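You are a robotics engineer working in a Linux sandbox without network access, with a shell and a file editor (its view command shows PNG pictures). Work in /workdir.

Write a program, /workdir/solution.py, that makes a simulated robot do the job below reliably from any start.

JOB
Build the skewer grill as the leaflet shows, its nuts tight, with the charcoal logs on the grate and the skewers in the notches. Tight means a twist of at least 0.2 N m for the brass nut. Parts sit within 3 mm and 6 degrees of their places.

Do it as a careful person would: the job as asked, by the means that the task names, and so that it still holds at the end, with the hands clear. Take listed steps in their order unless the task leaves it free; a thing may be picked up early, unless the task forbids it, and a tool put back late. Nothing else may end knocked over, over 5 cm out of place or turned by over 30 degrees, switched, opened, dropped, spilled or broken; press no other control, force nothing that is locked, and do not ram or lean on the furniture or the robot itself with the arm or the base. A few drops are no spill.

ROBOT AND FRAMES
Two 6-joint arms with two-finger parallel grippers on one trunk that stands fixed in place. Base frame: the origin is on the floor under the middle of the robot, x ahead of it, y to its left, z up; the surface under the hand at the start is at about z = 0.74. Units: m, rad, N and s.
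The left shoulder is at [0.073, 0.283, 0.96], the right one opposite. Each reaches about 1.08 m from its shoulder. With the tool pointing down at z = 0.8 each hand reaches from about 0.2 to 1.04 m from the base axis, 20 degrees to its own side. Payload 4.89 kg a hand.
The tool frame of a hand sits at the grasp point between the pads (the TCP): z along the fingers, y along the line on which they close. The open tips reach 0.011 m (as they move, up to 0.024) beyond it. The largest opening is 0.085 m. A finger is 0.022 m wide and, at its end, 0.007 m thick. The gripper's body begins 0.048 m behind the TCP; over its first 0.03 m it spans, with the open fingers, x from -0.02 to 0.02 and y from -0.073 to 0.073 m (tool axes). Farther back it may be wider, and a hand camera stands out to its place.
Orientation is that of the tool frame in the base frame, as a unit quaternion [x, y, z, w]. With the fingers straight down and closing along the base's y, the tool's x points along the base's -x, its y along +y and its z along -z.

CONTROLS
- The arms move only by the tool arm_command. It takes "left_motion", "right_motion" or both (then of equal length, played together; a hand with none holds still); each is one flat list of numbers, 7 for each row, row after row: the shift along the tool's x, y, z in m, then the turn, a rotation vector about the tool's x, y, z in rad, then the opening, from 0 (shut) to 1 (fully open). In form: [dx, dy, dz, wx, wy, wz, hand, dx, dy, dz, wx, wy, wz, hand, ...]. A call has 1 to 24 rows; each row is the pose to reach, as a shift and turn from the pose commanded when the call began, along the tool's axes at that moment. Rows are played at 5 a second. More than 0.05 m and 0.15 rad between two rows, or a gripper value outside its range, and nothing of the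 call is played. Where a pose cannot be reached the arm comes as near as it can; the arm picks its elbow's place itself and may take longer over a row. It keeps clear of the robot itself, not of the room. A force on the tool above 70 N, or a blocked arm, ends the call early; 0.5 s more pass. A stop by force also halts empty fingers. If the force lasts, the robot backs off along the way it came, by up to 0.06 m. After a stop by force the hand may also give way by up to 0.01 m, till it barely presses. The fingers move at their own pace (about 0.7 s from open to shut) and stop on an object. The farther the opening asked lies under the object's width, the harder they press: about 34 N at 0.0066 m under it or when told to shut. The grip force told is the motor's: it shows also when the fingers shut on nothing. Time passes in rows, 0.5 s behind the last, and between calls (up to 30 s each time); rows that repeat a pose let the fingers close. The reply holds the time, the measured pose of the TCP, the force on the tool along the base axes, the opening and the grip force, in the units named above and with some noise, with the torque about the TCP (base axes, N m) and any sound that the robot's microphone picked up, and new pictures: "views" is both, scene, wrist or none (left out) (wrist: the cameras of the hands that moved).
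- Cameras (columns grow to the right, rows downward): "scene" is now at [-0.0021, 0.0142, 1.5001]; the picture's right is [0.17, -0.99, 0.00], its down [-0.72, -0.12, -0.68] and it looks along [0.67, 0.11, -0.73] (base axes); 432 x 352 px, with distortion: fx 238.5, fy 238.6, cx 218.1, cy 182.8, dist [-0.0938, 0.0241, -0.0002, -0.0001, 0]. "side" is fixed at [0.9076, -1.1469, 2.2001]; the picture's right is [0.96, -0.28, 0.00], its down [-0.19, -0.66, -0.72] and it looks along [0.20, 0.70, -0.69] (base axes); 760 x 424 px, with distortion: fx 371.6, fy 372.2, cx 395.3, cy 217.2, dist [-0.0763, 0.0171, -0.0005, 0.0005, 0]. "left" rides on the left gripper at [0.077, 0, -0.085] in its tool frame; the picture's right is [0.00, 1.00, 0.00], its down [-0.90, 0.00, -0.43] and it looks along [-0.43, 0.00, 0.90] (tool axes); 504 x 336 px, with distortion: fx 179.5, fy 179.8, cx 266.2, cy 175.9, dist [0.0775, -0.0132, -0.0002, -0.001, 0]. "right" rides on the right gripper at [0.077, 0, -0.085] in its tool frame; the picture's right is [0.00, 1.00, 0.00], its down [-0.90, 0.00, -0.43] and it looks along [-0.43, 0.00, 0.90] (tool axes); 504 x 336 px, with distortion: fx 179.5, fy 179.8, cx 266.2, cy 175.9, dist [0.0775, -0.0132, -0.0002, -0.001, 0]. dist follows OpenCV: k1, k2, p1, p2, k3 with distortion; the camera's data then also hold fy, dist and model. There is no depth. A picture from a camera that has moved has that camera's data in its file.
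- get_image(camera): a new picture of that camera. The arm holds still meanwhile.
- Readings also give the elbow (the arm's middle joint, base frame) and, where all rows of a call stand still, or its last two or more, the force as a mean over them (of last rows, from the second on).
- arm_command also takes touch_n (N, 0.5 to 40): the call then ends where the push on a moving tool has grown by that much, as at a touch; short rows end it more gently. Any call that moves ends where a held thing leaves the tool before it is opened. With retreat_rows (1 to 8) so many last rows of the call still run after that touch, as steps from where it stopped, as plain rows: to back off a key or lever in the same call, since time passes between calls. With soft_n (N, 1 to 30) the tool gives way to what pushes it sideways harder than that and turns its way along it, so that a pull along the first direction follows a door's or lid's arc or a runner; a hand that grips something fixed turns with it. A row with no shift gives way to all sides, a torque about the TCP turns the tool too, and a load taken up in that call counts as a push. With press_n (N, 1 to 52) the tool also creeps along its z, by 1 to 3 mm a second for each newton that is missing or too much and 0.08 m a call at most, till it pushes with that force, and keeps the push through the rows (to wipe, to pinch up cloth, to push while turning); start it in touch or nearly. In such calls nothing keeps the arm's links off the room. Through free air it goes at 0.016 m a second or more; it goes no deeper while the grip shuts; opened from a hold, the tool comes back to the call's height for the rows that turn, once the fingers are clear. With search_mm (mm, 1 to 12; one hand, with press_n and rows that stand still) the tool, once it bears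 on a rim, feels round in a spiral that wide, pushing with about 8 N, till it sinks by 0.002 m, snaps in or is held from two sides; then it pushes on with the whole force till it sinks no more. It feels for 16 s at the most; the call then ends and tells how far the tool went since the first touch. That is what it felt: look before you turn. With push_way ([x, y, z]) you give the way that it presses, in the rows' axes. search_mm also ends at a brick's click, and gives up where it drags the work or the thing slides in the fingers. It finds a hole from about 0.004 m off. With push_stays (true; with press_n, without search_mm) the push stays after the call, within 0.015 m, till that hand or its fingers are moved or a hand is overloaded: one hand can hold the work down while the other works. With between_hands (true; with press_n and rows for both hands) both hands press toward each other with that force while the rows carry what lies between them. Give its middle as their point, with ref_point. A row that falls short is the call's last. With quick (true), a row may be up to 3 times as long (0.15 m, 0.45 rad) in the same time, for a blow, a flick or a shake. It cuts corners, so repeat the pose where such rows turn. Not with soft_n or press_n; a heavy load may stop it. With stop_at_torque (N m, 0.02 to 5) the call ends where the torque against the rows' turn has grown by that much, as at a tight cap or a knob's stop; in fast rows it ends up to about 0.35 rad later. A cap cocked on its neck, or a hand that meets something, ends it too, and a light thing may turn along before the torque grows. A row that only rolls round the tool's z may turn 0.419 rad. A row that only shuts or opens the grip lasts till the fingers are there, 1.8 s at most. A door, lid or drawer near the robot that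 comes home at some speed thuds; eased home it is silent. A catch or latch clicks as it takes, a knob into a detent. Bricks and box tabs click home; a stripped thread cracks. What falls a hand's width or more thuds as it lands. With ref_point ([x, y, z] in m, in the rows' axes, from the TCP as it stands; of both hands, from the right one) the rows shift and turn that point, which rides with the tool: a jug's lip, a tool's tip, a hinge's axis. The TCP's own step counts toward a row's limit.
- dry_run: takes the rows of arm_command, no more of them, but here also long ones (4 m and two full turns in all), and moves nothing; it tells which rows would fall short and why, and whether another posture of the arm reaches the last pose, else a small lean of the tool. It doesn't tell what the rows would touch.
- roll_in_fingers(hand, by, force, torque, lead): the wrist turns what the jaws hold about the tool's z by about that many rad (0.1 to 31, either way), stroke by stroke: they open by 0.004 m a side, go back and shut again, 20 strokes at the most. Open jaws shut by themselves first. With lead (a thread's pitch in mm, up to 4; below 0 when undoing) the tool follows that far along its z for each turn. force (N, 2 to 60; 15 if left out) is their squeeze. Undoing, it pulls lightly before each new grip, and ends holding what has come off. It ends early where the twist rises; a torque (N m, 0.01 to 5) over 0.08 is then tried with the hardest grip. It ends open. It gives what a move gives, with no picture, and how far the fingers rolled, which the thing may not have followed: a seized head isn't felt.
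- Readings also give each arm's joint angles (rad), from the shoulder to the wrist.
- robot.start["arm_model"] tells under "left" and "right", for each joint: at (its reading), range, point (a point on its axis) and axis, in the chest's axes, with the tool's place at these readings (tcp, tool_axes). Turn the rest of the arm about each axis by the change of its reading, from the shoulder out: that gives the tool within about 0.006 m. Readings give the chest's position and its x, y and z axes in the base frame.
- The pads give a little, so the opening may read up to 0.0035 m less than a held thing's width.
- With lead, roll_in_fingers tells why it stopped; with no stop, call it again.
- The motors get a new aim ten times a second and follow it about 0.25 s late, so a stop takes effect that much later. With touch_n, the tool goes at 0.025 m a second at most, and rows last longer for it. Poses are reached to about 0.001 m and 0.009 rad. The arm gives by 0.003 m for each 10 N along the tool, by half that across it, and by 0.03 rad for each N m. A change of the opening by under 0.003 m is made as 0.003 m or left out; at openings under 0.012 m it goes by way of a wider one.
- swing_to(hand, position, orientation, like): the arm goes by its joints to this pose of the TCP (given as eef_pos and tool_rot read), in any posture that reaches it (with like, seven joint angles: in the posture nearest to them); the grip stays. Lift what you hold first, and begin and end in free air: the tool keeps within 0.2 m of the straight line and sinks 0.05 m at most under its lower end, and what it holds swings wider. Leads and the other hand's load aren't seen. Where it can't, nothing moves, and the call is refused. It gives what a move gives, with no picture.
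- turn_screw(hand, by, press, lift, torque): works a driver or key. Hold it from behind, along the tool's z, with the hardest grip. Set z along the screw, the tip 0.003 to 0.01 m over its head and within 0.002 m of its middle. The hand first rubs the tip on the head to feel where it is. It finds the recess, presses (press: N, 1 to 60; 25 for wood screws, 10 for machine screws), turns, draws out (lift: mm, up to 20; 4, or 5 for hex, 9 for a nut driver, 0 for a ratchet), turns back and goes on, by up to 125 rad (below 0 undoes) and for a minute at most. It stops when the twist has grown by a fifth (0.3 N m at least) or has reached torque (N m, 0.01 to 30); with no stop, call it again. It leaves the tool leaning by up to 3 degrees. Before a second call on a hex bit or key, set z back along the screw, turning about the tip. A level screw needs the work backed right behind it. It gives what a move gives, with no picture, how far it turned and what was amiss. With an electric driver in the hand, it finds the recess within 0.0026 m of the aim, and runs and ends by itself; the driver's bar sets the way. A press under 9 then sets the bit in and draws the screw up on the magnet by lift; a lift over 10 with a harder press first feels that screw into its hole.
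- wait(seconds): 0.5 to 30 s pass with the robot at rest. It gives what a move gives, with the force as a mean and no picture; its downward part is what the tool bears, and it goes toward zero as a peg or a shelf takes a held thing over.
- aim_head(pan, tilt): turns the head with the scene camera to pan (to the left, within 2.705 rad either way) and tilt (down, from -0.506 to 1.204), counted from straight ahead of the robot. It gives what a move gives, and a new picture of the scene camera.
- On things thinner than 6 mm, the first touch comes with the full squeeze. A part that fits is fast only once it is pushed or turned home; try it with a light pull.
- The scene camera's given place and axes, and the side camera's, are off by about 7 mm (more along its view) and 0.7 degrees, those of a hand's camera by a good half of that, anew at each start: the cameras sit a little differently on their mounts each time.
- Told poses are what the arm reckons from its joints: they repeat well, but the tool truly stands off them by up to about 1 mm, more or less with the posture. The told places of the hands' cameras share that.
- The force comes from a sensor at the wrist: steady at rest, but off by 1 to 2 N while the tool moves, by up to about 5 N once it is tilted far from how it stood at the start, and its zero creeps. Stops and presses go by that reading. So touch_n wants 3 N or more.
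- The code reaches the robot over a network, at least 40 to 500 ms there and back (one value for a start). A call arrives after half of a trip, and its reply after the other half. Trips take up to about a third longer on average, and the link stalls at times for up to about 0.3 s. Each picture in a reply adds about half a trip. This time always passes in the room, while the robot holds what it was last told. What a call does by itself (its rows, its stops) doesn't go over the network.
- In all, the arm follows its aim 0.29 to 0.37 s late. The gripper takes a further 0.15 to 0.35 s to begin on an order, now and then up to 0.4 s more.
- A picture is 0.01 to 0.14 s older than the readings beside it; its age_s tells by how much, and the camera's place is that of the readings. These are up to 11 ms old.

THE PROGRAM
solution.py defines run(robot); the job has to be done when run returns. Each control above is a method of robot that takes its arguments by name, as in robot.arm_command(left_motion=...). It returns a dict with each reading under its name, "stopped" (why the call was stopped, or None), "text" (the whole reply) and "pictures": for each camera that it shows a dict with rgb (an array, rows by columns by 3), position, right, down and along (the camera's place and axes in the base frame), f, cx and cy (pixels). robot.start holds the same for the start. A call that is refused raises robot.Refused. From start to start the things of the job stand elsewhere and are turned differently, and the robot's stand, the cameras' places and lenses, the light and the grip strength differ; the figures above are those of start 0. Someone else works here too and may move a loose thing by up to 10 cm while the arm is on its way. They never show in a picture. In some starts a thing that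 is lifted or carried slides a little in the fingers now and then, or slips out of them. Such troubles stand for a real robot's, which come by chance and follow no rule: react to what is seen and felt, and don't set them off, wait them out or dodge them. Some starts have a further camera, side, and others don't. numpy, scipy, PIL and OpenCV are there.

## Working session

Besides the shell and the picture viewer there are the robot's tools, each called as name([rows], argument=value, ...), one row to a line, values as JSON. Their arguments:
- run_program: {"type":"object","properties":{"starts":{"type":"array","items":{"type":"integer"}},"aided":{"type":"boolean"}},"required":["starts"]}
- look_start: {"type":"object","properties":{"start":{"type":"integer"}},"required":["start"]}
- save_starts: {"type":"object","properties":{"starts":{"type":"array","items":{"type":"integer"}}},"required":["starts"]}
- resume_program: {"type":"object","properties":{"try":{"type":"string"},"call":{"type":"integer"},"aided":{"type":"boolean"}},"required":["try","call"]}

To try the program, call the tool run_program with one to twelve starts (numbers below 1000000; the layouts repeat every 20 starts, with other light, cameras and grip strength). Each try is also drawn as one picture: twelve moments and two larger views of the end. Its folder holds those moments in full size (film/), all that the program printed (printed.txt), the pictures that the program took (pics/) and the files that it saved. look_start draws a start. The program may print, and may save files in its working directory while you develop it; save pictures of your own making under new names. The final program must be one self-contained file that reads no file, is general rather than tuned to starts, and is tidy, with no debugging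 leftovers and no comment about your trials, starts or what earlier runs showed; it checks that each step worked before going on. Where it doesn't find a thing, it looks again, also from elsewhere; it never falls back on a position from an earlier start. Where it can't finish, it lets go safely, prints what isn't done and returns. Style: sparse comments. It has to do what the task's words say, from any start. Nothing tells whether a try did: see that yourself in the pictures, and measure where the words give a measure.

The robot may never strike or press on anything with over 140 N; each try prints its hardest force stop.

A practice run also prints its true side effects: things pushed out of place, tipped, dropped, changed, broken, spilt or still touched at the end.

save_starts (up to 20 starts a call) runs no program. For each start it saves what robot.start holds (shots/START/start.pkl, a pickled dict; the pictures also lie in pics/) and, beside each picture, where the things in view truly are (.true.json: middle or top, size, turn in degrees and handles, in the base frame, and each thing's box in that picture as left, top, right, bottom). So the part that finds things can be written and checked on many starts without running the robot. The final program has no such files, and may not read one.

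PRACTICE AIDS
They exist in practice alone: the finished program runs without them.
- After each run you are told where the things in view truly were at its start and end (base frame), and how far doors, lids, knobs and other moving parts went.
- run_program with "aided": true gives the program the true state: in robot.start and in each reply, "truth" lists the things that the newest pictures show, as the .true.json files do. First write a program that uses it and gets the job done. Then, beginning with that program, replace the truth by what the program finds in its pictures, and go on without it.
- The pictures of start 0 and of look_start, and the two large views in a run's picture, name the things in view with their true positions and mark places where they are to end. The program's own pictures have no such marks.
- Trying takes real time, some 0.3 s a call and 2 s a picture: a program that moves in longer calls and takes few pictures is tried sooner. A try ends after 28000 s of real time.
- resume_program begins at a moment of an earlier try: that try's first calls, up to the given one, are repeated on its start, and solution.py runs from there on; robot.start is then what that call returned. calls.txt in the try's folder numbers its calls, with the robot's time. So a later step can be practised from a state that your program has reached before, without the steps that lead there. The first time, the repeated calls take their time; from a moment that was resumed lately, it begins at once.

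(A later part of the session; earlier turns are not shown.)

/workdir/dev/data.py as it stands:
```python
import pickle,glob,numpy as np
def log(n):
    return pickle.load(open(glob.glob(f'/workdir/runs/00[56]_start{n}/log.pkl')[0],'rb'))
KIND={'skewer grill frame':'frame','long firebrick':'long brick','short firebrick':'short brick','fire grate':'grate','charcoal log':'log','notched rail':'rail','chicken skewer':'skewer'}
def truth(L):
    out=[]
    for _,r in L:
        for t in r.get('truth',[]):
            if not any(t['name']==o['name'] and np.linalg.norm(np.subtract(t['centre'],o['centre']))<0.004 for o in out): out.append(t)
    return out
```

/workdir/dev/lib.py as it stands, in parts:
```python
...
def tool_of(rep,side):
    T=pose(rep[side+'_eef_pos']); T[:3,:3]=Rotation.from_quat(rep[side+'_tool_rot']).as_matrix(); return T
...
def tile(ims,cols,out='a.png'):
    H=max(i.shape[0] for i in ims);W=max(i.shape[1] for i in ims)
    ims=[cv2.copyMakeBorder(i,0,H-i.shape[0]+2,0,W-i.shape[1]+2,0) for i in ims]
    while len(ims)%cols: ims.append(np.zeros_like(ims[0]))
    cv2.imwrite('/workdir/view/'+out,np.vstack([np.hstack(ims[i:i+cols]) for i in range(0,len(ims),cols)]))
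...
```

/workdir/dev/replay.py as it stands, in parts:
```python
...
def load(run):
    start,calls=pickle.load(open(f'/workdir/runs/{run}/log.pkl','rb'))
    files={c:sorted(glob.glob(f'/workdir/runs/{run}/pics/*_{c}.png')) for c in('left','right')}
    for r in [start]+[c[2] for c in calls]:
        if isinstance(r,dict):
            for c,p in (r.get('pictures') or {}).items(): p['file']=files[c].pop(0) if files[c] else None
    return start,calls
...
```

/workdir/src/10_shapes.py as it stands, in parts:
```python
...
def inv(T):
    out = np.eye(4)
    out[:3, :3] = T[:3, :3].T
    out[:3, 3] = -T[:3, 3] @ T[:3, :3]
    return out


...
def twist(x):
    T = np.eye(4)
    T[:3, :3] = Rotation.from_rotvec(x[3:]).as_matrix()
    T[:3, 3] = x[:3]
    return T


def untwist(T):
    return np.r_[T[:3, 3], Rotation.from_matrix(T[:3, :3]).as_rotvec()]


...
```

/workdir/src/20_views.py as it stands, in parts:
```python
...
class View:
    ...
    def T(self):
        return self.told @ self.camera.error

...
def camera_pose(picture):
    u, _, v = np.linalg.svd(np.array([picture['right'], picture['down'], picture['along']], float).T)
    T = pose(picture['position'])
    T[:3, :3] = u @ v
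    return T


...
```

```bash
cd /workdir && cat src/50_job.py; cat build.py dev/footer.py dev/x1.py dev/replay.py dev/lib.py
```

```text
# ---------------------------------------------------------------- the job

PARTS = {'grate': 1, 'log': 3, 'long brick': 4, 'short brick': 2, 'rail': 2, 'nut': 4, 'skewer': 4}
KINDS = list(PARTS)
QUARTER = np.pi / 2

# Where the parts go, in the frame's own axes: mm and a turn.
PLACES = {
    'grate': [(0, 0, FLOOR, 0)],
    'log': [(u, 0, FLOOR + 18, 0) for u in (0, -70.5, 70.5)],
    'long brick': [(u, v, FLOOR, 0) for u in (-63.4, 63.4) for v in (-STUD_V, STUD_V)],
    'short brick': [(u, 0, FLOOR, QUARTER) for u in (-STUD_U, STUD_U)],
    'rail': [(0, v, POST, 0) for v in (-STUD_V, STUD_V)],
    'nut': [(u, v, POST + 5, 0) for u, v in ((STUD_U, STUD_V), (-STUD_U, -STUD_V), (STUD_U, -STUD_V), (-STUD_U, STUD_V))],
    'skewer': [(u, 0, POST + 14, QUARTER) for u in NOTCHES],
}

# Width between the pads, height of the finger tips, shifts along the part, and how far over its seat it first engages: mm.
GRIPS = {'grate': (58, 10.5, (-30,), 9), 'log': (32, 5, (0,), 2), 'long brick': (18, 35, (0, -15, 15), 61.5),
         'short brick': (18, 35, (0, -10, 10), 61.5), 'rail': (4.3, 7, (-46,), 17), 'nut': (25, 3, (0,), 12),
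         'skewer': (22, -7, (0,), 10)}

SURVEY = [(0.52, 0.15, 0, 0), (0.72, 0.15, 0, 0), (0.80, 0.38, 50, 10), (0.76, 0.58, -50, 0),
          (0.60, 0.40, -100, 15), (0.50, 0.55, -20, -10), (0.60, 0.42, 80, 10), (0.66, 0.36, 0, 20)]
HIGH = 1.05
CLEAR = TABLE + 0.135
NEAR_FRAME = np.array([0.01, 0.01, 0.0003, 1e-4, 1e-4, 0.1])
IN_HAND = np.array([0.005, 0.0005, 0.0003, 0.0005, 0.003, 0.01])


def seat_of(place):
    return pose(np.array(place[:3]) * MM, place[3])


def grasp_of(kind, shift):
    width, tips = GRIPS[kind][:2]
    return pose((shift * MM, 0, tips * MM + tip_reach(width * MM))) @ DOWN


def turns_of(kind):
    return [pose(yaw=a) for a in np.arange(0, 6.2, np.pi / 6 if kind == 'nut' else np.pi)]


def lowest(thing):
    return min(apply(thing.T, s)[:, 2].min() for s in thing.shape.solids)


class Job:
    def __init__(self, robot):
        self.robot = robot
        self.arms = [Arm(robot, 'left'), Arm(robot, 'right')]
        self.loose, self.placed = [], {}
        self.frame = self.leaflet = self.table = None

    def scene(self, *without):
        things = [self.frame, self.leaflet] + self.loose + list(self.placed.values())
        return [t for t in things if t is not None and t not in without]

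    # -------- looking round

    def survey(self):
        left, right = self.arms
        play({arm: arm.path([tool_pose((*arm.T[:2, 3], HIGH + 0.03), 0)]) for arm in self.arms})
        views = []
        for x, y, yaw, pitch in SURVEY:
            goal = pose((x, y, HIGH), np.radians(yaw), np.radians(pitch)) @ DOWN
            play({left: left.path([goal]), right: right.path([pose((0, -0.62, 0)) @ goal])}, look=True)
            views += [arm.view for arm in self.arms if arm.view]
        play({arm: arm.path([self.parking(arm)]) for arm in self.arms})
        self.table = table_outline(views)
        rough = []
        for kind in ('leaflet', 'frame', 'grate', 'rail', 'short brick', 'long brick', 'log'):
            rough += find(kind, PARTS.get(kind, 1), views, rough, self.table, sure=0)
        cameras = [arm.camera for arm in self.arms]
        fit([t for t in rough if t.kind != 'grate'], views, rough, cameras=cameras, reaches=(6, 6, 5, 5, 4, 4, 3, 3, 2, 2, 1.5, 1))
        self.leaflet = find('leaflet', 1, views, [], self.table)[0]
        self.frame = find('frame', 1, views, self.scene(), self.table)[0]
        for kind in ('grate', 'rail', 'short brick', 'long brick', 'log', 'skewer', 'nut'):
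            self.loose += find(kind, PARTS[kind], views, self.scene(), self.table, sure=0.4)
        for arm in self.arms:
            self.calibrate(arm, [v for v in views if v.camera is arm.camera])

    def calibrate(self, arm, views):
        spot = self.frame.T[:2, 3] + (-0.03, 0.09 * arm.sign)
        for yaw in (2.6, 1.3, 0, -1.3, -2.6):
            heading = arm.posture(tool_pose((*spot, 0.92), 0))[0]
            self.travel(arm, tool_pose((*spot, 0.92), heading + yaw), look=True)
            views.append(arm.view)
        steady = [t for t in self.scene() if t.kind in ('frame', 'long brick', 'short brick', 'rail', 'log')]
        fit(steady, views, self.scene(), cameras=[arm.camera], reaches=(3, 2, 2, 1.5, 1, 1, 1, 1))
        centre_on_pads(views)
        note('camera', arm.side, untwist(arm.camera.error) * 1000)  #DBG

    def sight_frame(self, arm, reaches=(3, 2, 1.5, 1, 1, 1)):
        before = self.frame.T
        self.frame.T = pose((*before[:2, 3], TABLE), yaw_of(before))
        fit([self.frame], [arm.view], self.scene() + [arm.held] * bool(arm.held), NEAR_FRAME, reaches=reaches)
        for thing in self.placed.values():
            thing.T = self.frame.T @ inv(before) @ thing.T
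        note('  frame', untwist(inv(before) @ self.frame.T) * 1000, evidence(self.frame, [arm.view], self.scene() + [arm.held] * bool(arm.held)))  #DBG

    def sight_held(self, arm):
        part = arm.held
        fit([part], [arm.view], (), IN_HAND)
        note('  held', untwist(inv(arm.hold) @ inv(arm.T) @ part.T) * 1000, evidence(part, [arm.view], ()), 'F', arm.force, 'open', arm.opening)  #DBG
        arm.hold = inv(arm.T) @ part.T

    # -------- getting about

    @staticmethod
    def parking(arm):
        return tool_pose((0.45, 0.6 * arm.sign, 1.1), 0)

    def route_gap(self, arm, poses):
        things, hand = self.scene(arm.held), gripper(arm.opening)
        gaps = [clearance(hand, T, things) for T in poses]
        if arm.held:
            gaps += [clearance(arm.held.shape, T @ arm.hold, things) for T in poses]
        return min(gaps)

    def travel(self, arm, goal, **options):
        """Goes up, across and down to the goal, round the leaflet if it is in the way."""
        for other in self.arms:
            if other is not arm and np.linalg.norm(other.T[:3, 3] - self.parking(other)[:3, 3]) > 0.02:
                other.move(*self.route(other, self.parking(other)))
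        arm.move(*self.route(arm, goal), **options)
        if arm.stopped:
            raise Trouble(f'the {arm.side} arm was stopped on its way: {arm.stopped}')

    def route(self, arm, goal):
        hang = max(0.025, arm.T[2, 3] - lowest(arm.held)) if arm.held else 0.025
        best = None
        for lift, back in ((0, 0), (0, 0.1), (0.05, 0), (0, 0.2), (0.05, 0.2), (0, 0.3), (0.17, 0)):
            z = CLEAR + hang + lift
            way = [raised(T, max(0, z - T[2, 3])) for T in (arm.T, goal)]
            if back:
                x = max(way[0][0, 3], way[1][0, 3]) - back
                way[1:1] = [pose((min(0, x - T[0, 3]), 0, 0)) @ T for T in way]
            poses = [T for A, B in zip(way, way[1:]) for T in arm.line(A, B)]
            worth = min(self.route_gap(arm, poses), 0.015) - 0.1 * max(0, arm.strain(*poses) - 1)
            if best is None or worth > best[0] + 0.002:
                best = worth, way
            if worth >= 0.015:
                break
        way = [arm.T] + best[1] + [goal]
        return [B for A, B in zip(way, way[1:-1]) if not np.allclose(A, B, atol=1e-3) and not np.allclose(B, goal, atol=1e-3)] + [goal]

    # -------- choosing a grasp

    def grasps(self, part):
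        """Ways to take a part: (cost, the part's pose as gripped, shift, opening)."""
        width = GRIPS[part.kind][0] * MM
        others = self.scene(part)
        for turn, shift in itertools.product(turns_of(part.kind), GRIPS[part.kind][2]):
            tool = part.T @ turn @ grasp_of(part.kind, shift)
            openings = [min(STROKE, width + spare) for spare in (0.03, 0.02, 0.012, 0.007)]
            gap, opening = max((min(clearance(gripper(o), tool, others), (o - width) / 2, 0.01), o) for o in openings)
            yield 4 * (1 - gap / 0.01) ** 2 + 20 * (gap < 0.001) + abs(shift - GRIPS[part.kind][2][0]) / 30, part.T @ turn, shift, opening

    def best_way(self, grasps, kind, place):
        ways = []
        for arm, (cost, T, shift, opening) in itertools.product(self.arms, grasps):
            grasp = grasp_of(kind, shift)
            take = arm.strain(T @ grasp, raised(T @ grasp, 0.135))
            for turn in turns_of(kind):
                seat = self.frame.T @ seat_of(place) @ turn
                put = arm.strain(seat @ grasp, raised(seat @ grasp, 0.1))
                swing = abs(arm.posture(T @ grasp)[2] - arm.posture(seat @ grasp)[2])
                total = cost + take ** 2 + put ** 2 + 100 * (max(take, put) > 1) + 0.1 * swing + 0.1 * abs(arm.posture(seat @ grasp)[2])
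                ways.append((total + 0.3 * (arm.T[2, 3] > HIGH), arm, T, shift, opening, seat_of(place) @ turn))
        return min(ways, key=lambda w: w[0])

    def choose(self, kind):
        parts = [t for t in self.loose if t.kind == kind]
        places = [p for p in PLACES[kind] if (kind, p) not in self.placed]
        grasps = {part: list(self.grasps(part)) for part in parts}
        ways = {(part, place): self.best_way(grasps[part], kind, place) for part in parts for place in places}
        pairs = min((list(zip(parts, order)) for order in itertools.permutations(places)), key=lambda ps: sum(ways[p][0] for p in ps))
        part, place = min(pairs, key=lambda p: ways[p][0])
        note('choose', kind, part.T[:2, 3] * 1000, place[:2], '%.1f' % ways[part, place][0], ways[part, place][1].side, ways[part, place][3:5])  #DBG
        return (part, place) + ways[part, place][1:]

    # -------- taking and putting

    def take(self, arm, part, shift, opening):
        grasp = grasp_of(part.kind, shift)
        low = part.shape.high[2] - GRIPS[part.kind][1] * MM + 0.015
        self.travel(arm, raised(part.T @ grasp, 0.135 - GRIPS[part.kind][1] * MM), look=True, grip=max(opening, 0.06))
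        for height in (low, 0):
            before = part.T
            fit([part], [arm.view], self.scene())
            sure = evidence(part, [arm.view], self.scene())
            note('  part', untwist(inv(before) @ part.T) * 1000, sure)  #DBG
            if (sure or 0) < 0.45:
                raise Trouble('moved')
            if height:
                arm.move(raised(part.T @ grasp, height), look=True, grip=opening)
        arm.move(raised(part.T @ grasp, low - 0.008))
        arm.move(part.T @ grasp, step=0.01, touch_n=6)
        note('  down', arm.stopped, untwist(inv(part.T @ grasp) @ arm.T) * 1000)  #DBG
        arm.move(grip=0)
        arm.held, arm.hold = part, inv(arm.T) @ part.T
        arm.hold[1, 3] = 0
        self.loose.remove(part)
        note('  shut', arm.opening, arm.force)  #DBG
        arm.move(raised(arm.T, 0.03), step=0.015, look=True)
        self.sight_held(arm)

    def put(self, arm, place, seat):
        part = arm.held
        entry = GRIPS[part.kind][3] * MM

        def tool(height):
            return self.frame.T @ raised(seat, height) @ inv(arm.hold)

        self.travel(arm, tool(max(entry + 0.015, (STUD + 15 - place[2]) * MM)), look=True)
        self.sight_held(arm)
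        self.sight_frame(arm)
        arm.move(tool(entry + 0.005), step=0.02, look=True)
        self.sight_held(arm)
        self.sight_frame(arm)
        arm.move(tool(entry + 0.003))
        note('  off', untwist(inv(self.frame.T @ seat) @ part.T) * 1000)  #DBG
        if part.kind == 'nut':
            self.screw(arm, seat)
        else:
            arm.move(tool(-0.003), step=0.005, touch_n=6)
            note('  in', arm.stopped, untwist(inv(self.frame.T @ seat) @ part.T) * 1000, arm.force)  #DBG
            arm.move(look=True)  #DBG
        arm.held = None
        arm.move(grip=arm.opening + 0.01)
        part.T = self.frame.T @ seat
        self.placed[part.kind, place] = part
        arm.move(raised(arm.T, 0.05), step=0.02, look=True)
        self.sight_frame(arm)
        fit([part], [arm.view], self.scene(), np.array([0.005, 0.005, 0.002, 0.01, 0.01, 0.1]))
        note('  sits', untwist(inv(self.frame.T @ seat) @ part.T) * 1000, evidence(part, [arm.view], self.scene()))  #DBG

    def screw(self, arm, seat):
        def told(reply):
            note('  screw', reply['stopped'], untwist(inv(self.frame.T @ seat) @ arm.held.T) * 1000, arm.force, arm.opening, extra(reply))  #DBG

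        told(arm.move(raised(arm.T, -0.012), step=0.003, touch_n=4))
        arm.move(look=True)
        for _ in range(4):
            reply = arm.read(self.robot.roll_in_fingers(hand=arm.side, by=31, lead=1.0, torque=0.3))
            told(reply)
            arm.grip = arm.opening
            arm.move(look=True)
            if reply['stopped']:
                break

    def build(self):
        self.survey()
        for kind in KINDS:
            for attempt in range(len(PLACES[kind]) + 1):
                if all((kind, p) in self.placed for p in PLACES[kind]):
                    break
                part, place, arm, part.T, shift, opening, seat = self.choose(kind)
                try:
                    self.take(arm, part, shift, opening)
                    self.put(arm, place, seat)
                except Trouble as e:
                    note('TROUBLE', e)
                    arm.held = None
                    arm.move(raised(arm.T, 0.02), grip=STROKE, look=True)
                    views = []
                    spot = part.T[:2, 3].copy()
                    self.loose = [t for t in self.loose if t is not part]
                    for yaw in (-1.5, 0, 1.5):
                        self.travel(arm, tool_pose((spot[0] - 0.05, spot[1], 1.0), yaw), look=True)
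                        views.append(arm.view)
                    new = find(kind, 1, views, self.scene(), self.table, (spot[0] - 0.3, spot[0] + 0.3, spot[1] - 0.3, spot[1] + 0.3), 0.4)
                    note('refound', [(t.T[:3, 3], t.score) for t in new])
                    if not new:
                        return
                    self.loose += new
        for arm in self.arms:
            arm.move(*self.route(arm, self.parking(arm)))


def run(robot):
    Job(robot).build()
import glob,sys
s=''.join(open(f).read() for f in sorted(glob.glob('/workdir/src/[0-9]*.py')))
if 'final' in sys.argv: s=''.join(l for l in s.splitlines(True) if '#DBG' not in l)
else: s+=open('/workdir/dev/footer.py').read()
for f in sys.argv[1:]:
    if f.endswith('.py'): s+=open(f).read()
open('/workdir/solution.py','w').write(s)


# ======== development harness (not in the final program)
import pickle, time, traceback
np.set_printoptions(precision=2, suppress=True, linewidth=200)
NOTES, CALLS = [], []
def note(*a):
    s = '%d ' % len(CALLS) + ' '.join('%.3g' % x if isinstance(x, (float, np.floating)) else ' '.join('%.1f' % y for y in x).join('[]') if isinstance(x, np.ndarray) and x.ndim == 1 else str(x) for x in a)
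    NOTES.append(s.replace("the force on the tool changed by as much as was asked; the commanded pose now lies on the row's line, as far along as the tool got", 'TOUCH').replace('stopped in row', 'row'))
def extra(reply):
    known = ('t:', 'left_', 'right_', 'left joints', 'right joints', 'chest', 'head pan')
    return ' / '.join(l for l in reply['text'].split('\n') if not l.startswith(known))[:400]
def slim(r):
    r = dict(r)
    if r.get('pictures'): r['pictures'] = {c: {k: v for k, v in p.items() if k != 'rgb'} for c, p in r['pictures'].items() if c in ('left', 'right')}
    return r
class Logged:
    def __init__(s, robot): s.r, s.start, s.Refused = robot, robot.start, robot.Refused
    def __getattr__(s, name):
        def call(**kw):
            try: rep = getattr(s.r, name)(**kw)
            except s.Refused as e:
                CALLS.append((name, kw, str(e))); note('REFUSED', name, e); raise
            CALLS.append((name, kw, slim(rep)))
            x = extra(rep)
            if any(w in x for w in ('sound', 'short', 'reach', 'left the')): note('TEXT', x)
            return rep
        return call
_run = run
def run(robot):
    try: _run(Logged(robot))
    except Exception: note(traceback.format_exc()); print(traceback.format_exc()[-120:])
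    finally:
        open('notes.txt', 'w').write('\n'.join(NOTES) + '\n')
        if 'REPLAY' not in globals(): pickle.dump((slim(robot.start), CALLS), open('log.pkl', 'wb'))
_b = Job.build
def build(self):
    global KINDS
    KINDS = ['rail', 'nut', 'skewer'] if self.robot.start['left_eef_pos'][0] < 0.52 else ['grate', 'log', 'long brick', 'short brick']
    _b(self)
Job.build = build
"""replay(run, stop) -> module globals and the Job as it stood when call `stop` (1-based) had just returned + processed up to the next call."""
import pickle,glob,json,cv2,sys,os,numpy as np
class Done(BaseException): pass
def load(run):
    start,calls=pickle.load(open(f'/workdir/runs/{run}/log.pkl','rb'))
    files={c:sorted(glob.glob(f'/workdir/runs/{run}/pics/*_{c}.png')) for c in('left','right')}
    for r in [start]+[c[2] for c in calls]:
        if isinstance(r,dict):
            for c,p in (r.get('pictures') or {}).items(): p['file']=files[c].pop(0) if files[c] else None
    return start,calls
def filled(r):
    r=dict(r); r['pictures']={c:dict(p,rgb=cv2.imread(p['file'])[:,:,::-1].copy()) for c,p in (r.get('pictures') or {}).items()}
    return r
class Fake:
    class Refused(Exception): pass
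    def __init__(s,run,stop):
        start,s.calls=load(run); s.start=filled(start); s.i=0; s.stop=stop
    def __getattr__(s,name):
        def call(**kw):
            if s.i>=min(s.stop,len(s.calls)): raise Done
            n,k,r=s.calls[s.i]; s.i+=1
            assert n==name,(s.i,n,name)
            if isinstance(r,str): raise s.Refused(r)
            return filled(r)
        return call
def replay(run,stop=10**6,src=None,hook=None):
    G={'REPLAY':1,'__name__':'sol'}; exec(open(src or f'/workdir/runs/{run}/solution.py').read(),G)
    jobs=[]; init=G['Job'].__init__
    def i2(s,*a): jobs.append(s); init(s,*a)
    G['Job'].__init__=i2
    if hook: hook(G)
    d=os.getcwd(); os.chdir('/tmp')
    try: G['run'](Fake(run,stop))
    except Done: pass
    os.chdir(d)
    return G,jobs[0]
import sys,glob,time
sys.path.insert(0,'/workdir/dev')
exec(''.join(open(f).read() for f in sorted(glob.glob('/workdir/src/[0-9]*.py'))))
from data import *
def tool_of(rep,side):
    T=pose(rep[side+'_eef_pos']); T[:3,:3]=Rotation.from_quat(rep[side+'_tool_rot']).as_matrix(); return T
def views_of(L,tags,cams):
    out=[]
    for tag,rep in L:
        if tag in tags:
            for s in ('left','right'):
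                if s in rep.get('pictures',{}):
                    v=View(cams[s],rep['pictures'][s],tool_of(rep,s),rep[s+'_opening']); v.side=s; v.tag=tag; out.append(v)
    return out
def true_things(L):
    out=[]
    for t in truth(L):
        k=KIND[t['name']]; c=t['centre']; y=np.radians(t['yaw'])
        if k in('log','skewer'): y+=np.pi/2
        out.append(Thing(k,pose((c[0],c[1],TABLE+(0.019 if k=='skewer' else 0)),y)))
    return out
def draw(v,things,k=3,crop=None,mask=False,gamma=0.7,meas=False):
    im=((v.rgb[:,:,::-1]/255.)**gamma*255).astype(np.uint8)
    if mask: im[v.free==0]//=2
    im=cv2.resize(im,None,fx=k,fy=k,interpolation=cv2.INTER_CUBIC)
    g=v.gradient()
    for t in things:
        e=Edges(t,v,g,things)
        if not len(e.points): continue
        uv=v.project(apply(t.T,e.points))
        for p,r in zip(uv,e.rim):
            x,y=((p+0.5)*k-0.5).round().astype(int)
            if 0<=y<im.shape[0] and 0<=x<im.shape[1]: im[y:y+1+(k>3),x:x+1+(k>3)]=(0,0,255) if r else (0,255,0)
    if crop is not None: im=im[int(crop[1]*k):int(crop[3]*k),int(crop[0]*k):int(crop[2]*k)]
    return im
def tile(ims,cols,out='a.png'):
    H=max(i.shape[0] for i in ims);W=max(i.shape[1] for i in ims)
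    ims=[cv2.copyMakeBorder(i,0,H-i.shape[0]+2,0,W-i.shape[1]+2,0) for i in ims]
    while len(ims)%cols: ims.append(np.zeros_like(ims[0]))
    cv2.imwrite('/workdir/view/'+out,np.vstack([np.hstack(ims[i:i+cols]) for i in range(0,len(ims),cols)]))
np.set_printoptions(precision=2,suppress=True,linewidth=170)
def unpack(s):
    c=Camera(); c.error=s[2]; return View(c,s[1],s[3],s[4]),Thing(*s[5]),[Thing(*t) for t in s[6]]
```

```bash
cd /workdir && ls runs runs/008_start0 | head -60; cat runs/008_start2/notes.txt | cut -c1-220 | head -120; cat runs/008_start2/printed.txt | head
```

```text
runs:
002_start8
003_start0
005_start0
005_start1
005_start2
005_start3
005_start4
005_start5
005_start6
005_start7
005_start8
005_start9
006_start10
006_start11
006_start12
006_start13
006_start14
006_start15
006_start16
006_start17
006_start18
006_start19
007_start0
007_start3
008_start0
008_start2
008_start3
008_start5

runs/008_start0:
calls.txt
film
film.png
log.pkl
notes.txt
pics
printed.txt
solution.py
15 camera left [-1.0 2.4 -4.7 -6.8 5.0 12.2]
23 camera right [-3.1 -1.2 1.7 -2.9 7.3 -7.5]
23 choose rail [536.5 -65.3] (0, 58.0) 0.1 right (-46, 0.0343)
25   part [-1.0 -1.1 -0.0 0.0 0.0 0.0] 0.913
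26   part [0.7 -0.1 -0.0 0.0 -0.0 -0.5] 0.929
28   down None [-0.1 0.0 0.9 5.7 0.0 -2.8]
29   shut 0.004 [-0.3 0.0 -0.1]
30   held [0.3 -1.3 -0.1 0.0 -0.8 15.0] 0.885 F [0.2 -0.5 -3.3] open 0.004
31   held [0.1 -0.7 0.0 0.0 0.1 -3.5] 0.927 F [-0.2 0.6 -2.3] open 0.004
31   frame [-0.5 -1.0 -0.3 0.0 -0.0 -0.6] 0.845
32   held [-0.2 -0.1 0.0 -0.0 -0.1 -4.3] 0.879 F [0.3 1.2 -2.4] open 0.004
32   frame [-0.1 -0.0 -0.1 -0.0 0.0 0.3] 0.881
33   off [-0.2 0.3 20.3 -2.8 -3.7 -5.4]
34   in row 6 (right hand): TOUCH [0.6 0.2 0.8 4.2 -5.1 -1.2] [-0.3 -0.4 -1.7]
37   frame [0.0 -0.2 -0.0 0.0 -0.0 -0.0] 0.833
37   sits [0.7 -0.3 2.3 2.2 1.9 -1.2] 0.817
37 choose rail [471.1 -95.2] (0, -58.0) 0.1 right (-46, 0.0343)
38   part [-0.8 -1.1 -0.0 0.0 0.0 0.3] 0.916
39   part [-0.0 0.5 0.0 0.0 -0.0 -1.5] 0.00144
39 TROUBLE moved
44 refound [(array([ 0.52, -0.01,  0.74]), np.float64(0.7227394400840274))]
44 choose rail [518.6 -11.9] (0, -58.0) 0.2 right (-46, 0.0343)
45   part [1.0 -2.1 -0.0 0.0 0.0 -5.3] 0.924
46   part [0.2 0.4 -0.0 0.0 -0.0 1.7] 0.937
48   down None [-0.5 0.0 0.3 -0.1 2.8 -0.8]
49   shut 0.004 [-0.1 -0.8 1.4]
50   held [0.3 -1.4 -0.1 0.0 -1.1 14.9] 0.903 F [0.6 0.5 -2.7] open 0.004
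51   held [-1.4 -0.4 0.2 0.0 1.9 -4.8] 0.897 F [0.9 0.2 -3.0] open 0.004
51   frame [-0.2 0.1 -0.0 -0.0 -0.0 -0.6] 0.872
52   held [0.3 -0.1 0.2 0.0 2.7 -1.7] 0.944 F [-0.7 -0.1 -2.3] open 0.004
52   frame [0.1 -0.1 0.0 -0.0 0.0 -0.4] 0.85
53   off [0.0 0.8 20.1 4.2 -0.7 -4.1]
54   in row 6 (right hand): TOUCH [0.2 -0.1 2.3 -1.5 -9.2 -2.7] [-1.5 -0.9 -1.6]
57   frame [-0.1 -0.1 -0.0 0.0 0.0 -3.4] 0.8
57   sits [1.2 -0.3 0.3 11.8 -0.6 4.4] 0.956
57 choose nut [572.2 115.6] (-135.2, -58.0) 0.2 right (0, 0.045)
58   part [0.1 -1.5 0.0 -0.0 -0.0 -0.0] 0.792
59   part [0.3 0.3 0.0 -0.0 -0.0 0.0] 0.542
61   down None [-0.2 -0.6 -0.2 1.0 -1.7 -1.8]
62   shut 0.0244 [0.6 -0.1 0.8]
63   held [0.5 -0.4 0.0 0.0 -0.1 0.0] 0.385 F [0.1 0.3 0.2] open 0.0244
64   held [-0.3 -0.4 0.0 0.0 -0.1 0.0] 0.615 F [-0.5 -0.5 0.5] open 0.0244
64   frame [-0.8 1.8 -0.1 0.0 0.0 3.3] 0.761
65   held [0.1 -0.1 0.0 0.0 -0.0 0.0] 0.615 F [-0.1 -0.1 0.5] open 0.0244
65   frame [0.4 -0.1 -0.0 0.0 -0.0 -0.6] 0.826
66   off [-0.4 0.2 15.0 3.9 6.1 4.8]
67   screw row 6 (right hand): TOUCH [0.0 0.1 6.7 2.0 6.6 4.8] [1.0 -0.5 1.3] 0.0244 row 6 (right hand): TOUCH
69   screw None [-0.5 1.9 3.4 20.0 -8.6 -2956.4] [0.2 0.5 0.3] 0.0372 fingers rolled: 18.675 / strokes: 7
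71   screw None [-1.7 1.5 1.9 -6.6 -4.6 -2943.9] [0.3 -0.5 0.8] 0.0364 fingers rolled: 15.708 / strokes: 6
73   screw the twist at the wrist rose to the torque asked for [-1.5 0.1 2.0 -9.7 0.4 -605.6] [-0.2 -0.5 0.0] 0.0364 fingers rolled: 3.473 / strokes: 4 / stopped: the twist at the wrist rose to the torque asked for
76   frame [0.4 1.2 0.4 0.0 -0.0 -0.4] 0.706
76   sits [0.1 -0.0 -0.9 -0.2 -0.2 -0.0] 1
76 choose nut [586.6 318.0] (135.2, -58.0) 0.6 left (0, 0.045)
78   part [1.1 -1.0 0.0 -0.0 -0.0 0.0] 0.667
79   part [-0.1 0.2 0.0 -0.0 -0.0 0.0] 0.708
81   down None [0.2 0.2 -0.1 -7.7 2.1 -7.9]
82   shut 0.0248 [0.3 -0.1 0.0]
83   held [-0.5 -0.2 0.0 0.0 -0.2 -0.0] 0.5 F [-0.1 0.4 -0.9] open 0.0248
84   held [0.0 -0.3 0.0 0.0 -0.0 0.0] 0.538 F [0.4 0.4 -0.8] open 0.0248
84   frame [-1.5 -0.3 0.4 -0.0 -0.0 1.9] 0.689
85   held [0.2 -0.1 -0.0 0.0 -0.1 0.0] 0.769 F [0.7 0.0 -0.5] open 0.0248
85   frame [0.0 0.1 -0.1 0.0 0.0 0.1] 0.681
86   off [-0.1 -0.3 14.7 0.4 6.0 2.2]
87   screw row 6 (left hand): TOUCH [-0.1 0.4 6.3 2.3 6.6 2.2] [1.0 0.7 0.1] 0.0248 row 6 (left hand): TOUCH
89   screw None [-1.2 1.4 4.4 0.7 2.2 -2439.5] [0.6 -0.6 -0.1] 0.0376 fingers rolled: 18.151 / strokes: 7
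91   screw None [-1.3 1.3 2.2 -4.6 11.4 -2423.3] [0.7 0.0 -0.2] 0.0376 fingers rolled: 15.708 / strokes: 6
93   screw the twist at the wrist rose to the torque asked for [-0.9 0.3 1.4 -2.8 -4.6 341.6] [0.6 -0.7 -0.6] 0.0372 fingers rolled: 3.997 / strokes: 4 / stopped: the twist at the wrist rose to the torque asked for
96   frame [0.6 -0.3 0.1 -0.0 -0.0 1.1] 0.653
96   sits [-0.1 0.1 0.2 0.2 -0.7 -0.0] 1
96 choose nut [599.0 -74.7] (-135.2, 58.0) 1.1 left (0, 0.055)
98   part [2.7 -0.7 -0.0 0.0 0.0 0.0] 0.708
99   part [0.0 0.0 0.0 0.0 0.0 0.0] None
99 TROUBLE moved
103 refound [(array([ 0.6 , -0.08,  0.74]), np.float64(0.6111111111111112))]
103 choose nut [599.0 -75.2] (-135.2, 58.0) 1.1 left (0, 0.055)
105   part [2.5 -1.1 0.0 -0.0 -0.0 0.0] 0.667
106   part [0.0 0.0 0.0 0.0 0.0 0.0] None
106 TROUBLE moved
110 refound [(array([ 0.6 , -0.08,  0.74]), np.float64(0.625))]
110 choose nut [598.4 -75.7] (-135.2, 58.0) 1.3 left (0, 0.055)
112   part [2.2 -1.5 0.0 0.0 -0.0 -0.0] 0.708
113   part [0.0 0.0 0.0 0.0 0.0 0.0] None
113 TROUBLE moved
117 refound [(array([ 0.6 , -0.08,  0.74]), np.float64(0.6111111111111112))]
117 choose skewer [636.8 -549.0] (23, 0) 0.7 right (0, 0.041999999999999996)
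119   part [-1.1 0.1 -0.0 0.0 -0.0 5.6] 0.775
120   part [-0.1 0.5 -0.0 0.0 -0.0 -1.6] 0.839
122   down None [0.7 -0.1 -0.0 -0.7 6.3 0.7]
123   shut 0.02 [0.1 -0.4 0.5]
124   held [-0.3 0.3 0.1 -0.0 0.1 0.9] 0.647 F [0.3 -0.4 0.2] open 0.02
125   held [0.9 -0.2 -0.1 -0.0 -0.7 -1.4] 0.732 F [0.1 -0.1 0.5] open 0.02
125   frame [0.3 0.0 -0.4 -0.0 0.0 -0.4] 0.763
126   held [-0.5 -0.0 -0.2 -0.0 -0.7 -0.0] 0.768 F [0.2 0.7 0.1] open 0.02
126   frame [0.0 0.2 -0.1 -0.0 -0.0 -1.1] 0.699
127   off [-0.6 -0.1 12.8 1.3 6.8 4.9]
128   in None [0.2 -0.1 -1.3 5.3 -1.2 -1.1] [0.0 0.3 5.1]
131   frame [-0.0 0.1 0.0 -0.0 0.0 0.6] 0.798
131   sits [0.4 0.4 -3.6 0.1 1.7 -3.3] 0.737
131 choose skewer [677.7 -454.9] (-23, 0) 0.5 right (0, 0.041999999999999996)
132   part [-0.6 -0.5 -0.0 -0.0 -0.0 -7.1] 0.718
133   part [0.4 0.4 -0.0 0.0 0.0 10.3] 0.827
135   down None [-0.1 0.7 -0.0 2.3 1.6 -2.0]
136   shut 0.018 [0.0 0.2 2.0]
137   held [-0.1 0.1 -0.0 -0.0 -0.3 -4.8] 0.552 F [0.1 0.6 0.2] open 0.018
138   held [0.3 -0.3 -0.1 -0.0 -0.6 4.4] 0.748 F [-0.4 0.1 1.0] open 0.018
138   frame [-0.1 -0.1 0.0 0.0 -0.0 -0.9] 0.706
139   held [-0.1 0.2 -0.2 -0.0 -0.3 1.3] 0.675 F [-0.7 0.0 0.2] open 0.018
139   frame [0.4 0.2 -0.0 -0.0 0.0 1.0] 0.715
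140   off [-0.2 0.2 13.5 -1.7 -4.8 -3.2]
141   in None [0.6 -0.0 -1.3 -3.6 -0.8 4.8] [-0.8 -1.0 5.1]
144   frame [-0.5 -0.2 0.1 0.0 -0.0 -0.2] 0.793
144   sits [-0.6 1.9 -0.5 0.1 4.8 -0.6] 0.818
144 choose skewer [698.3 -408.6] (-69, 0) 0.0 right (0, 0.052)
145   part [-0.9 -0.1 -0.0 -0.0 0.0 -1.8] 0.778
146   part [0.1 0.2 -0.0 0.0 0.0 4.7] 0.833
148   down None [-0.5 0.7 -0.2 2.4 1.5 2.8]
149   shut 0.0204 [-0.3 -0.1 1.3]
150   held [0.3 0.7 0.0 0.0 -0.2 -10.4] 0.753 F [0.3 0.2 -0.1] open 0.0204
151   held [0.5 -0.7 -0.2 -0.0 -0.8 1.9] 0.708 F [-0.8 0.1 0.3] open 0.0204
151   frame [0.4 0.1 -0.2 0.0 0.0 -0.9] 0.69
```

View /workdir/start0/pics/000_scene.png

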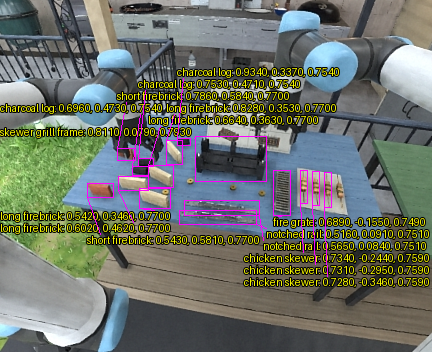

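View /workdir/runs/008_start2/film.png

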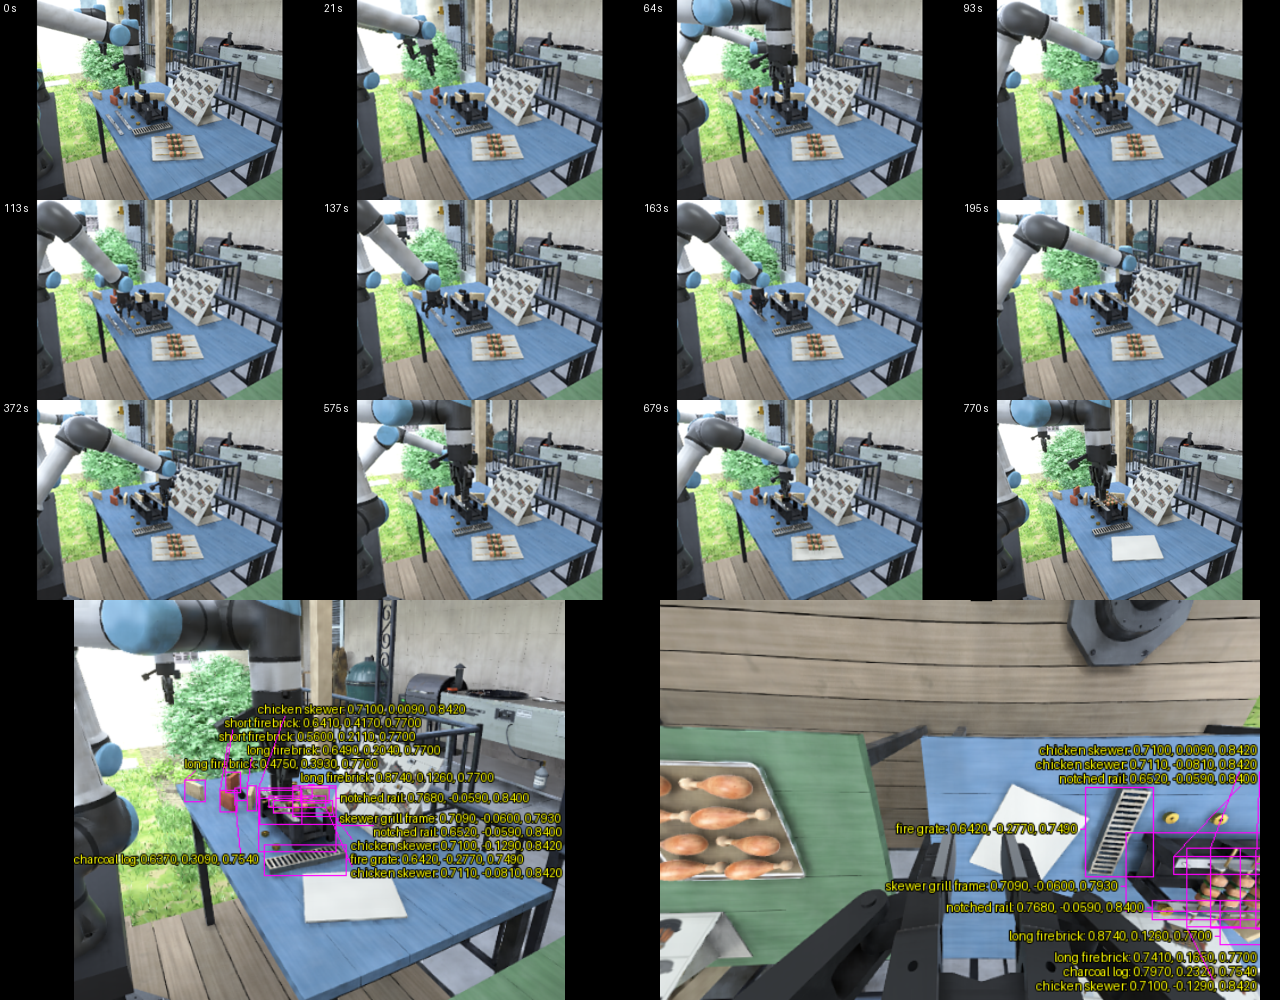

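```bash
cd /workdir && ls view dev; cat runs/008_start2/calls.txt | head -30 | cut -c1-150; python3 - <<'E'
import pickle
s,c=pickle.load(open('runs/008_start2/log.pkl','rb'))
print(c[30][2]['text'])
print(c[30][2].keys())
print(c[30][2]['pictures'])
E
```

```text
dev:
a.txt
b.txt
ba.py
ba2.py
base0.py
base1.py
cols.pkl
data.py
fit0.pkl
fit1.pkl
fit10.pkl
fit11.pkl
fit12.pkl
fit13.pkl
fit14.pkl
fit15.pkl
fit16.pkl
fit17.pkl
fit18.pkl
fit19.pkl
fit2.pkl
fit3.pkl
fit4.pkl
fit5.pkl
fit6.pkl
fit7.pkl
fit8.pkl
fit9.pkl
fits.pkl
footer.py
held_008_start0.pkl
held_008_start2.pkl
held_008_start5.pkl
lib.py
rect.py
replay.py
t1.py
t10.py
t11.py
t12.py
t13.py
t14.py
t2.py
t3.py
t4.py
t5.py
t6.py
t7.py
t8.py
t9.py
x1.py

view:
a.png
b.png
c.png
g.png
l1.png
l4.png
l5.png
l6.png
m0.png
m1.png
1 1.2 s arm_command
2 3.4 s arm_command
3 6.0 s arm_command
4 9.2 s arm_command
5 13.7 s arm_command
6 17.1 s arm_command
7 21.5 s arm_command
8 26.0 s arm_command
9 30.2 s arm_command
10 33.6 s arm_command
11 56.5 s arm_command
12 60.0 s arm_command
13 63.5 s arm_command
14 67.0 s arm_command
15 70.5 s arm_command
16 77.5 s arm_command
17 79.0 s arm_command
18 84.6 s arm_command
19 85.8 s arm_command
20 89.2 s arm_command
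21 92.7 s arm_command
22 96.2 s arm_command
23 99.7 s arm_command
24 106.9 s arm_command
25 109.5 s arm_command
26 111.5 s arm_command
27 112.7 s arm_command
28 114.6 s arm_command
29 116.4 s arm_command
30 118.3 s arm_command
t: 121.3
left_eef_pos: [0.4503, 0.6, 1.0997]
left_tool_rot: [-0.002, 1.0, 0.002, 0.002]
left_force: [1.3, -0.2, -0.8]
left_ft_torque: [0.03, 0.16, 0.02]
left_opening: 0.0853
left_grip_force: 0.1
left_joint angles: [-0.749, -0.197, 0.0, 1.859, 1.667, 1.571, -0.745]
left_elbow: [0.0041, 0.358, 1.3768]
right_eef_pos: [0.6512, -0.106, 0.8921]
right_tool_rot: [-0.705, 0.71, -0.001, 0.002]
right_force: [-0.2, 0.6, -2.3]
right_ft_torque: [-0.22, -0.02, 0.01]
right_opening: 0.004
right_grip_force: 36.1
right_joint angles: [0.286, 0.529, 0.0, 1.559, 2.089, 1.571, -1.278]
right_elbow: [0.263, -0.353, 1.327]
right joints allow a turn about the tool's z of: [4.189, -1.745]
chest position: [0.0003, -0.0001, 0.9599]
chest axes: [[1.0, 0.0, -0.0001], [0.0, 1.0, 0.0], [0.0001, 0.0, 1.0]]
dict_keys(['stopped', 'text', 't', 'left_eef_pos', 'left_tool_rot', 'left_force', 'left_ft_torque', 'left_opening', 'left_grip_force', 'left_joint angles', 'left_elbow', 'right_eef_pos', 'right_tool_rot', 'right_force', 'right_ft_torque', 'right_opening', 'right_grip_force', 'right_joint angles', 'right_elbow', "right joints allow a turn about the tool's z of", 'chest position', 'chest axes', 'truth', 'pictures'])
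{'right': {'position': array([ 0.6518, -0.1816,  0.9777]), 'right': array([-1.    ,  0.0052, -0.0041]), 'down': array([0.003 , 0.9029, 0.4298]), 'along': array([ 0.006 ,  0.4297, -0.9029]), 'f': 179.5, 'cx': 266.2, 'cy': 175.9, 'fy': 179.8, 'dist': array([ 0.0775, -0.0132, -0.0002, -0.001 ,  0.    ]), 'model': 'radial', 'age_s': 0.037}}
```

```bash
cd /workdir && export OMP_NUM_THREADS=1 OPENBLAS_NUM_THREADS=1 && cat > dev/u1.py <<'E'
from lib import *
import pickle
for run in ('008_start0','008_start2','008_start3','008_start5'):
    s,c=pickle.load(open(f'/workdir/runs/{run}/log.pkl','rb'))
    for side in('left','right'):
        R=[];D=[];W=[];P=[]
        for r in [s]+[x[2] for x in c]:
            if isinstance(r,dict) and side in (r.get('pictures') or {}):
                C=camera_pose(r['pictures'][side]); T=tool_of(r,side)
                R.append(C[:3,:3]); D.append(C[:3,3]-T[:3,3]); W.append(untwist(inv(T)@C)[3:]); P.append(T[:3,3])
        R=np.array(R);D=np.array(D);W=np.array(W)
        A=R.reshape(-1,3); x=np.linalg.lstsq(A,D.ravel(),rcond=None)[0]; r0=(A@x-D.ravel()).reshape(-1,3)
        A2=np.hstack([A,np.tile(np.eye(3),(len(R),1))]); x2=np.linalg.lstsq(A2,D.ravel(),rcond=None)[0]; r2=(A2@x2-D.ravel()).reshape(-1,3)
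        print(run,side,len(R),'fixed',x*1000,'res',r0.std(0)*1000,'| +world',x2*1000,'res',r2.std(0)*1000,'rot sd',W.std(0)*1000)
E
cd dev && python3 u1.py
```

```text
008_start0 left 42 fixed [  -0.35  -33.02 -109.39] res [0.29 0.36 0.16] | +world [   0.1   -33.03 -109.28   -0.81   -0.89    0.11] res [0.12 0.15 0.16] rot sd [1.17 0.98 0.61]
008_start0 right 70 fixed [   0.88  -33.25 -110.89] res [0.78 0.6  0.18] | +world [   0.09  -32.94 -109.44   -1.77    0.99    1.18] res [0.17 0.14 0.16] rot sd [1.05 0.93 0.83]
008_start2 left 42 fixed [   0.11  -33.08 -109.49] res [0.16 0.18 0.19] | +world [   0.08  -32.93 -109.5    -0.56    0.62   -0.07] res [0.13 0.15 0.19] rot sd [1.68 2.63 0.96]
008_start2 right 72 fixed [   0.42  -31.67 -110.1 ] res [0.62 0.54 0.22] | +world [   0.04  -32.84 -109.72    1.23    1.18    0.84] res [0.15 0.14 0.22] rot sd [1.64 1.65 0.85]
008_start3 left 62 fixed [   0.28  -33.59 -109.69] res [0.43 0.39 0.17] | +world [  -0.04  -33.26 -108.82    0.22    1.09    0.64] res [0.14 0.14 0.17] rot sd [0.86 0.76 0.83]
008_start3 right 21 fixed [  -0.33  -31.69 -110.29] res [0.51 0.63 0.13] | +world [   0.01  -32.84 -109.63    1.94   -0.      1.07] res [0.16 0.15 0.12] rot sd [0.82 0.74 0.76]
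008_start5 left 77 fixed [  -0.59  -33.27 -109.58] res [0.31 0.4  0.14] | +world [  -0.05  -32.83 -109.82   -0.91    0.25   -0.41] res [0.14 0.14 0.14] rot sd [0.96 0.91 0.78]
008_start5 right 27 fixed [   0.75  -32.17 -110.35] res [0.61 0.56 0.21] | +world [  -0.09  -32.91 -109.59    0.34    1.81    1.  ] res [0.13 0.16 0.2 ] rot sd [1.21 1.07 0.94]
```

```bash
cd /workdir && export OMP_NUM_THREADS=1 OPENBLAS_NUM_THREADS=1 && cat > dev/u1.py <<'E'
from lib import *
import pickle
from scipy.optimize import least_squares
for run in ('008_start0','008_start2','008_start3','008_start5'):
    s,c=pickle.load(open(f'/workdir/runs/{run}/log.pkl','rb'))
    for side in('left','right'):
        Ts=[];Cs=[]
        for r in [s]+[x[2] for x in c]:
            if isinstance(r,dict) and side in (r.get('pictures') or {}):
                Cs.append(camera_pose(r['pictures'][side])); Ts.append(tool_of(r,side))
        M0=inv(Ts[0])@Cs[0]
        def res(x):
            M=M0@twist(x[:6]); W=twist(x[6:])
            return np.concatenate([untwist(inv(W@T@M)@C)*(1,1,1,.3,.3,.3) for T,C in zip(Ts,Cs)])
        o=least_squares(res,np.zeros(12))
        M=M0@twist(o.x[:6])
        print(run,side,'M',M[:3,3]*1000,Rotation.from_matrix(M[:3,:3]).as_rotvec()*1000,'W',o.x[6:]*1000,'res',o.fun.reshape(-1,6).std(0)*1000/(1,1,1,.3,.3,.3))
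        def res(x):
            M=M0@twist(x[:6]); W=twist(np.r_[0,0,0,x[9:]])
            out=[]
            for T,C in zip(Ts,Cs):
                P=T@M; P[:3,:3]=W[:3,:3]@P[:3,:3]; P[:3,3]+=x[6:9]
                out.append(untwist(inv(P)@C)*(1,1,1,.3,.3,.3))
            return np.concatenate(out)
        o=least_squares(res,np.zeros(12))
        M=M0@twist(o.x[:6])
        print('        sep   M',M[:3,3]*1000,Rotation.from_matrix(M[:3,:3]).as_rotvec()*1000,'W',o.x[6:]*1000,'res',o.fun.reshape(-1,6).std(0)*1000/(1,1,1,.3,.3,.3))
print(s['arm_model']['left']['tcp'],s['left_eef_pos'],s['chest position'])
E
cd dev && python3 u1.py
```

```text
008_start0 left M [ 76.85  -0.   -84.23] [-349.   -348.63 1541.19] W [-1.29 -1.19  0.79 -0.4   0.54 -0.07] res [0.17 0.16 0.19 0.81 0.75 0.59]
        sep   M [ 76.84   0.   -84.32] [-348.87 -349.04 1543.27] W [-0.74 -0.84  0.22 -0.5   0.76  2.04] res [0.17 0.15 0.16 0.8  0.71 0.59]
008_start0 right M [ 76.82  -0.03 -84.61] [-348.72 -348.46 1540.83] W [-2.21  0.83  1.57 -0.4   0.54 -0.25] res [0.16 0.16 0.18 0.76 0.72 0.83]
        sep   M [ 76.82  -0.01 -84.61] [-348.62 -348.96 1543.  ] W [-1.7   1.04  1.23 -0.6   0.7   1.96] res [0.16 0.16 0.17 0.76 0.68 0.83]
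008_start2 left M [ 76.81  -0.04 -84.25] [-348.86 -348.8  1541.81] W [ 0.42 -0.78 -0.19 -1.57 -1.06  0.01] res [0.23 0.21 0.3  0.86 1.   0.74]
        sep   M [ 76.84   0.03 -84.55] [-348.77 -348.8  1542.52] W [-0.67  0.82  0.04 -2.34 -1.29  0.72] res [0.17 0.18 0.12 0.66 0.86 0.7 ]
008_start2 right M [ 76.82  -0.02 -85.01] [-348.52 -348.85 1541.5 ] W [ 2.    0.02 -0.06 -1.36 -0.88 -0.02] res [0.17 0.22 0.22 0.89 0.78 0.74]
        sep   M [ 76.84  -0.03 -84.93] [-348.44 -349.26 1544.65] W [ 1.14  1.35  0.81 -1.97 -1.07  3.13] res [0.15 0.17 0.14 0.75 0.73 0.75]
008_start3 left M [ 76.84  -0.03 -83.92] [-348.87 -348.75 1543.05] W [ 0.32  1.09  0.59  0.13 -0.05  0.17] res [0.15 0.16 0.17 0.7  0.72 0.84]
        sep   M [ 76.85  -0.04 -83.94] [-348.92 -348.88 1543.15] W [ 0.24  1.07  0.64  0.3  -0.04  0.29] res [0.15 0.16 0.17 0.7  0.71 0.83]
008_start3 right M [ 76.82   0.1  -85.08] [-348.36 -348.83 1543.48] W [1.72 0.34 1.06 0.49 0.2  0.17] res [0.17 0.17 0.13 0.68 0.42 0.79]
        sep   M [ 76.79   0.09 -85.07] [-348.27 -348.87 1543.65] W [ 1.94 -0.07  0.85  0.63  0.16  0.35] res [0.16 0.16 0.14 0.66 0.41 0.8 ]
008_start5 left M [ 76.89  -0.01 -85.13] [-349.01 -348.89 1543.7 ] W [-0.45 -0.07 -0.79 -0.32 -0.49  0.07] res [0.17 0.16 0.13 0.78 0.7  0.77]
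        sep   M [ 76.89   0.01 -85.1 ] [-348.92 -348.81 1543.46] W [-0.96  0.29 -0.53 -0.43 -0.61 -0.18] res [0.17 0.16 0.13 0.77 0.71 0.77]
008_start5 right M [ 76.83   0.01 -84.77] [-348.63 -348.78 1543.9 ] W [ 1.37  1.5   0.28 -0.19 -1.12  0.16] res [0.19 0.18 0.16 0.58 0.76 0.91]
        sep   M [ 76.83  -0.02 -84.66] [-348.42 -348.94 1544.95] W [ 0.24  1.81  1.09 -0.08 -1.28  1.23] res [0.18 0.16 0.18 0.55 0.77 0.9 ]
[0.5896, 0.2797, 0.1155] [0.5896, 0.2798, 1.0754] [-0.0, 0.0001, 0.9602]
```

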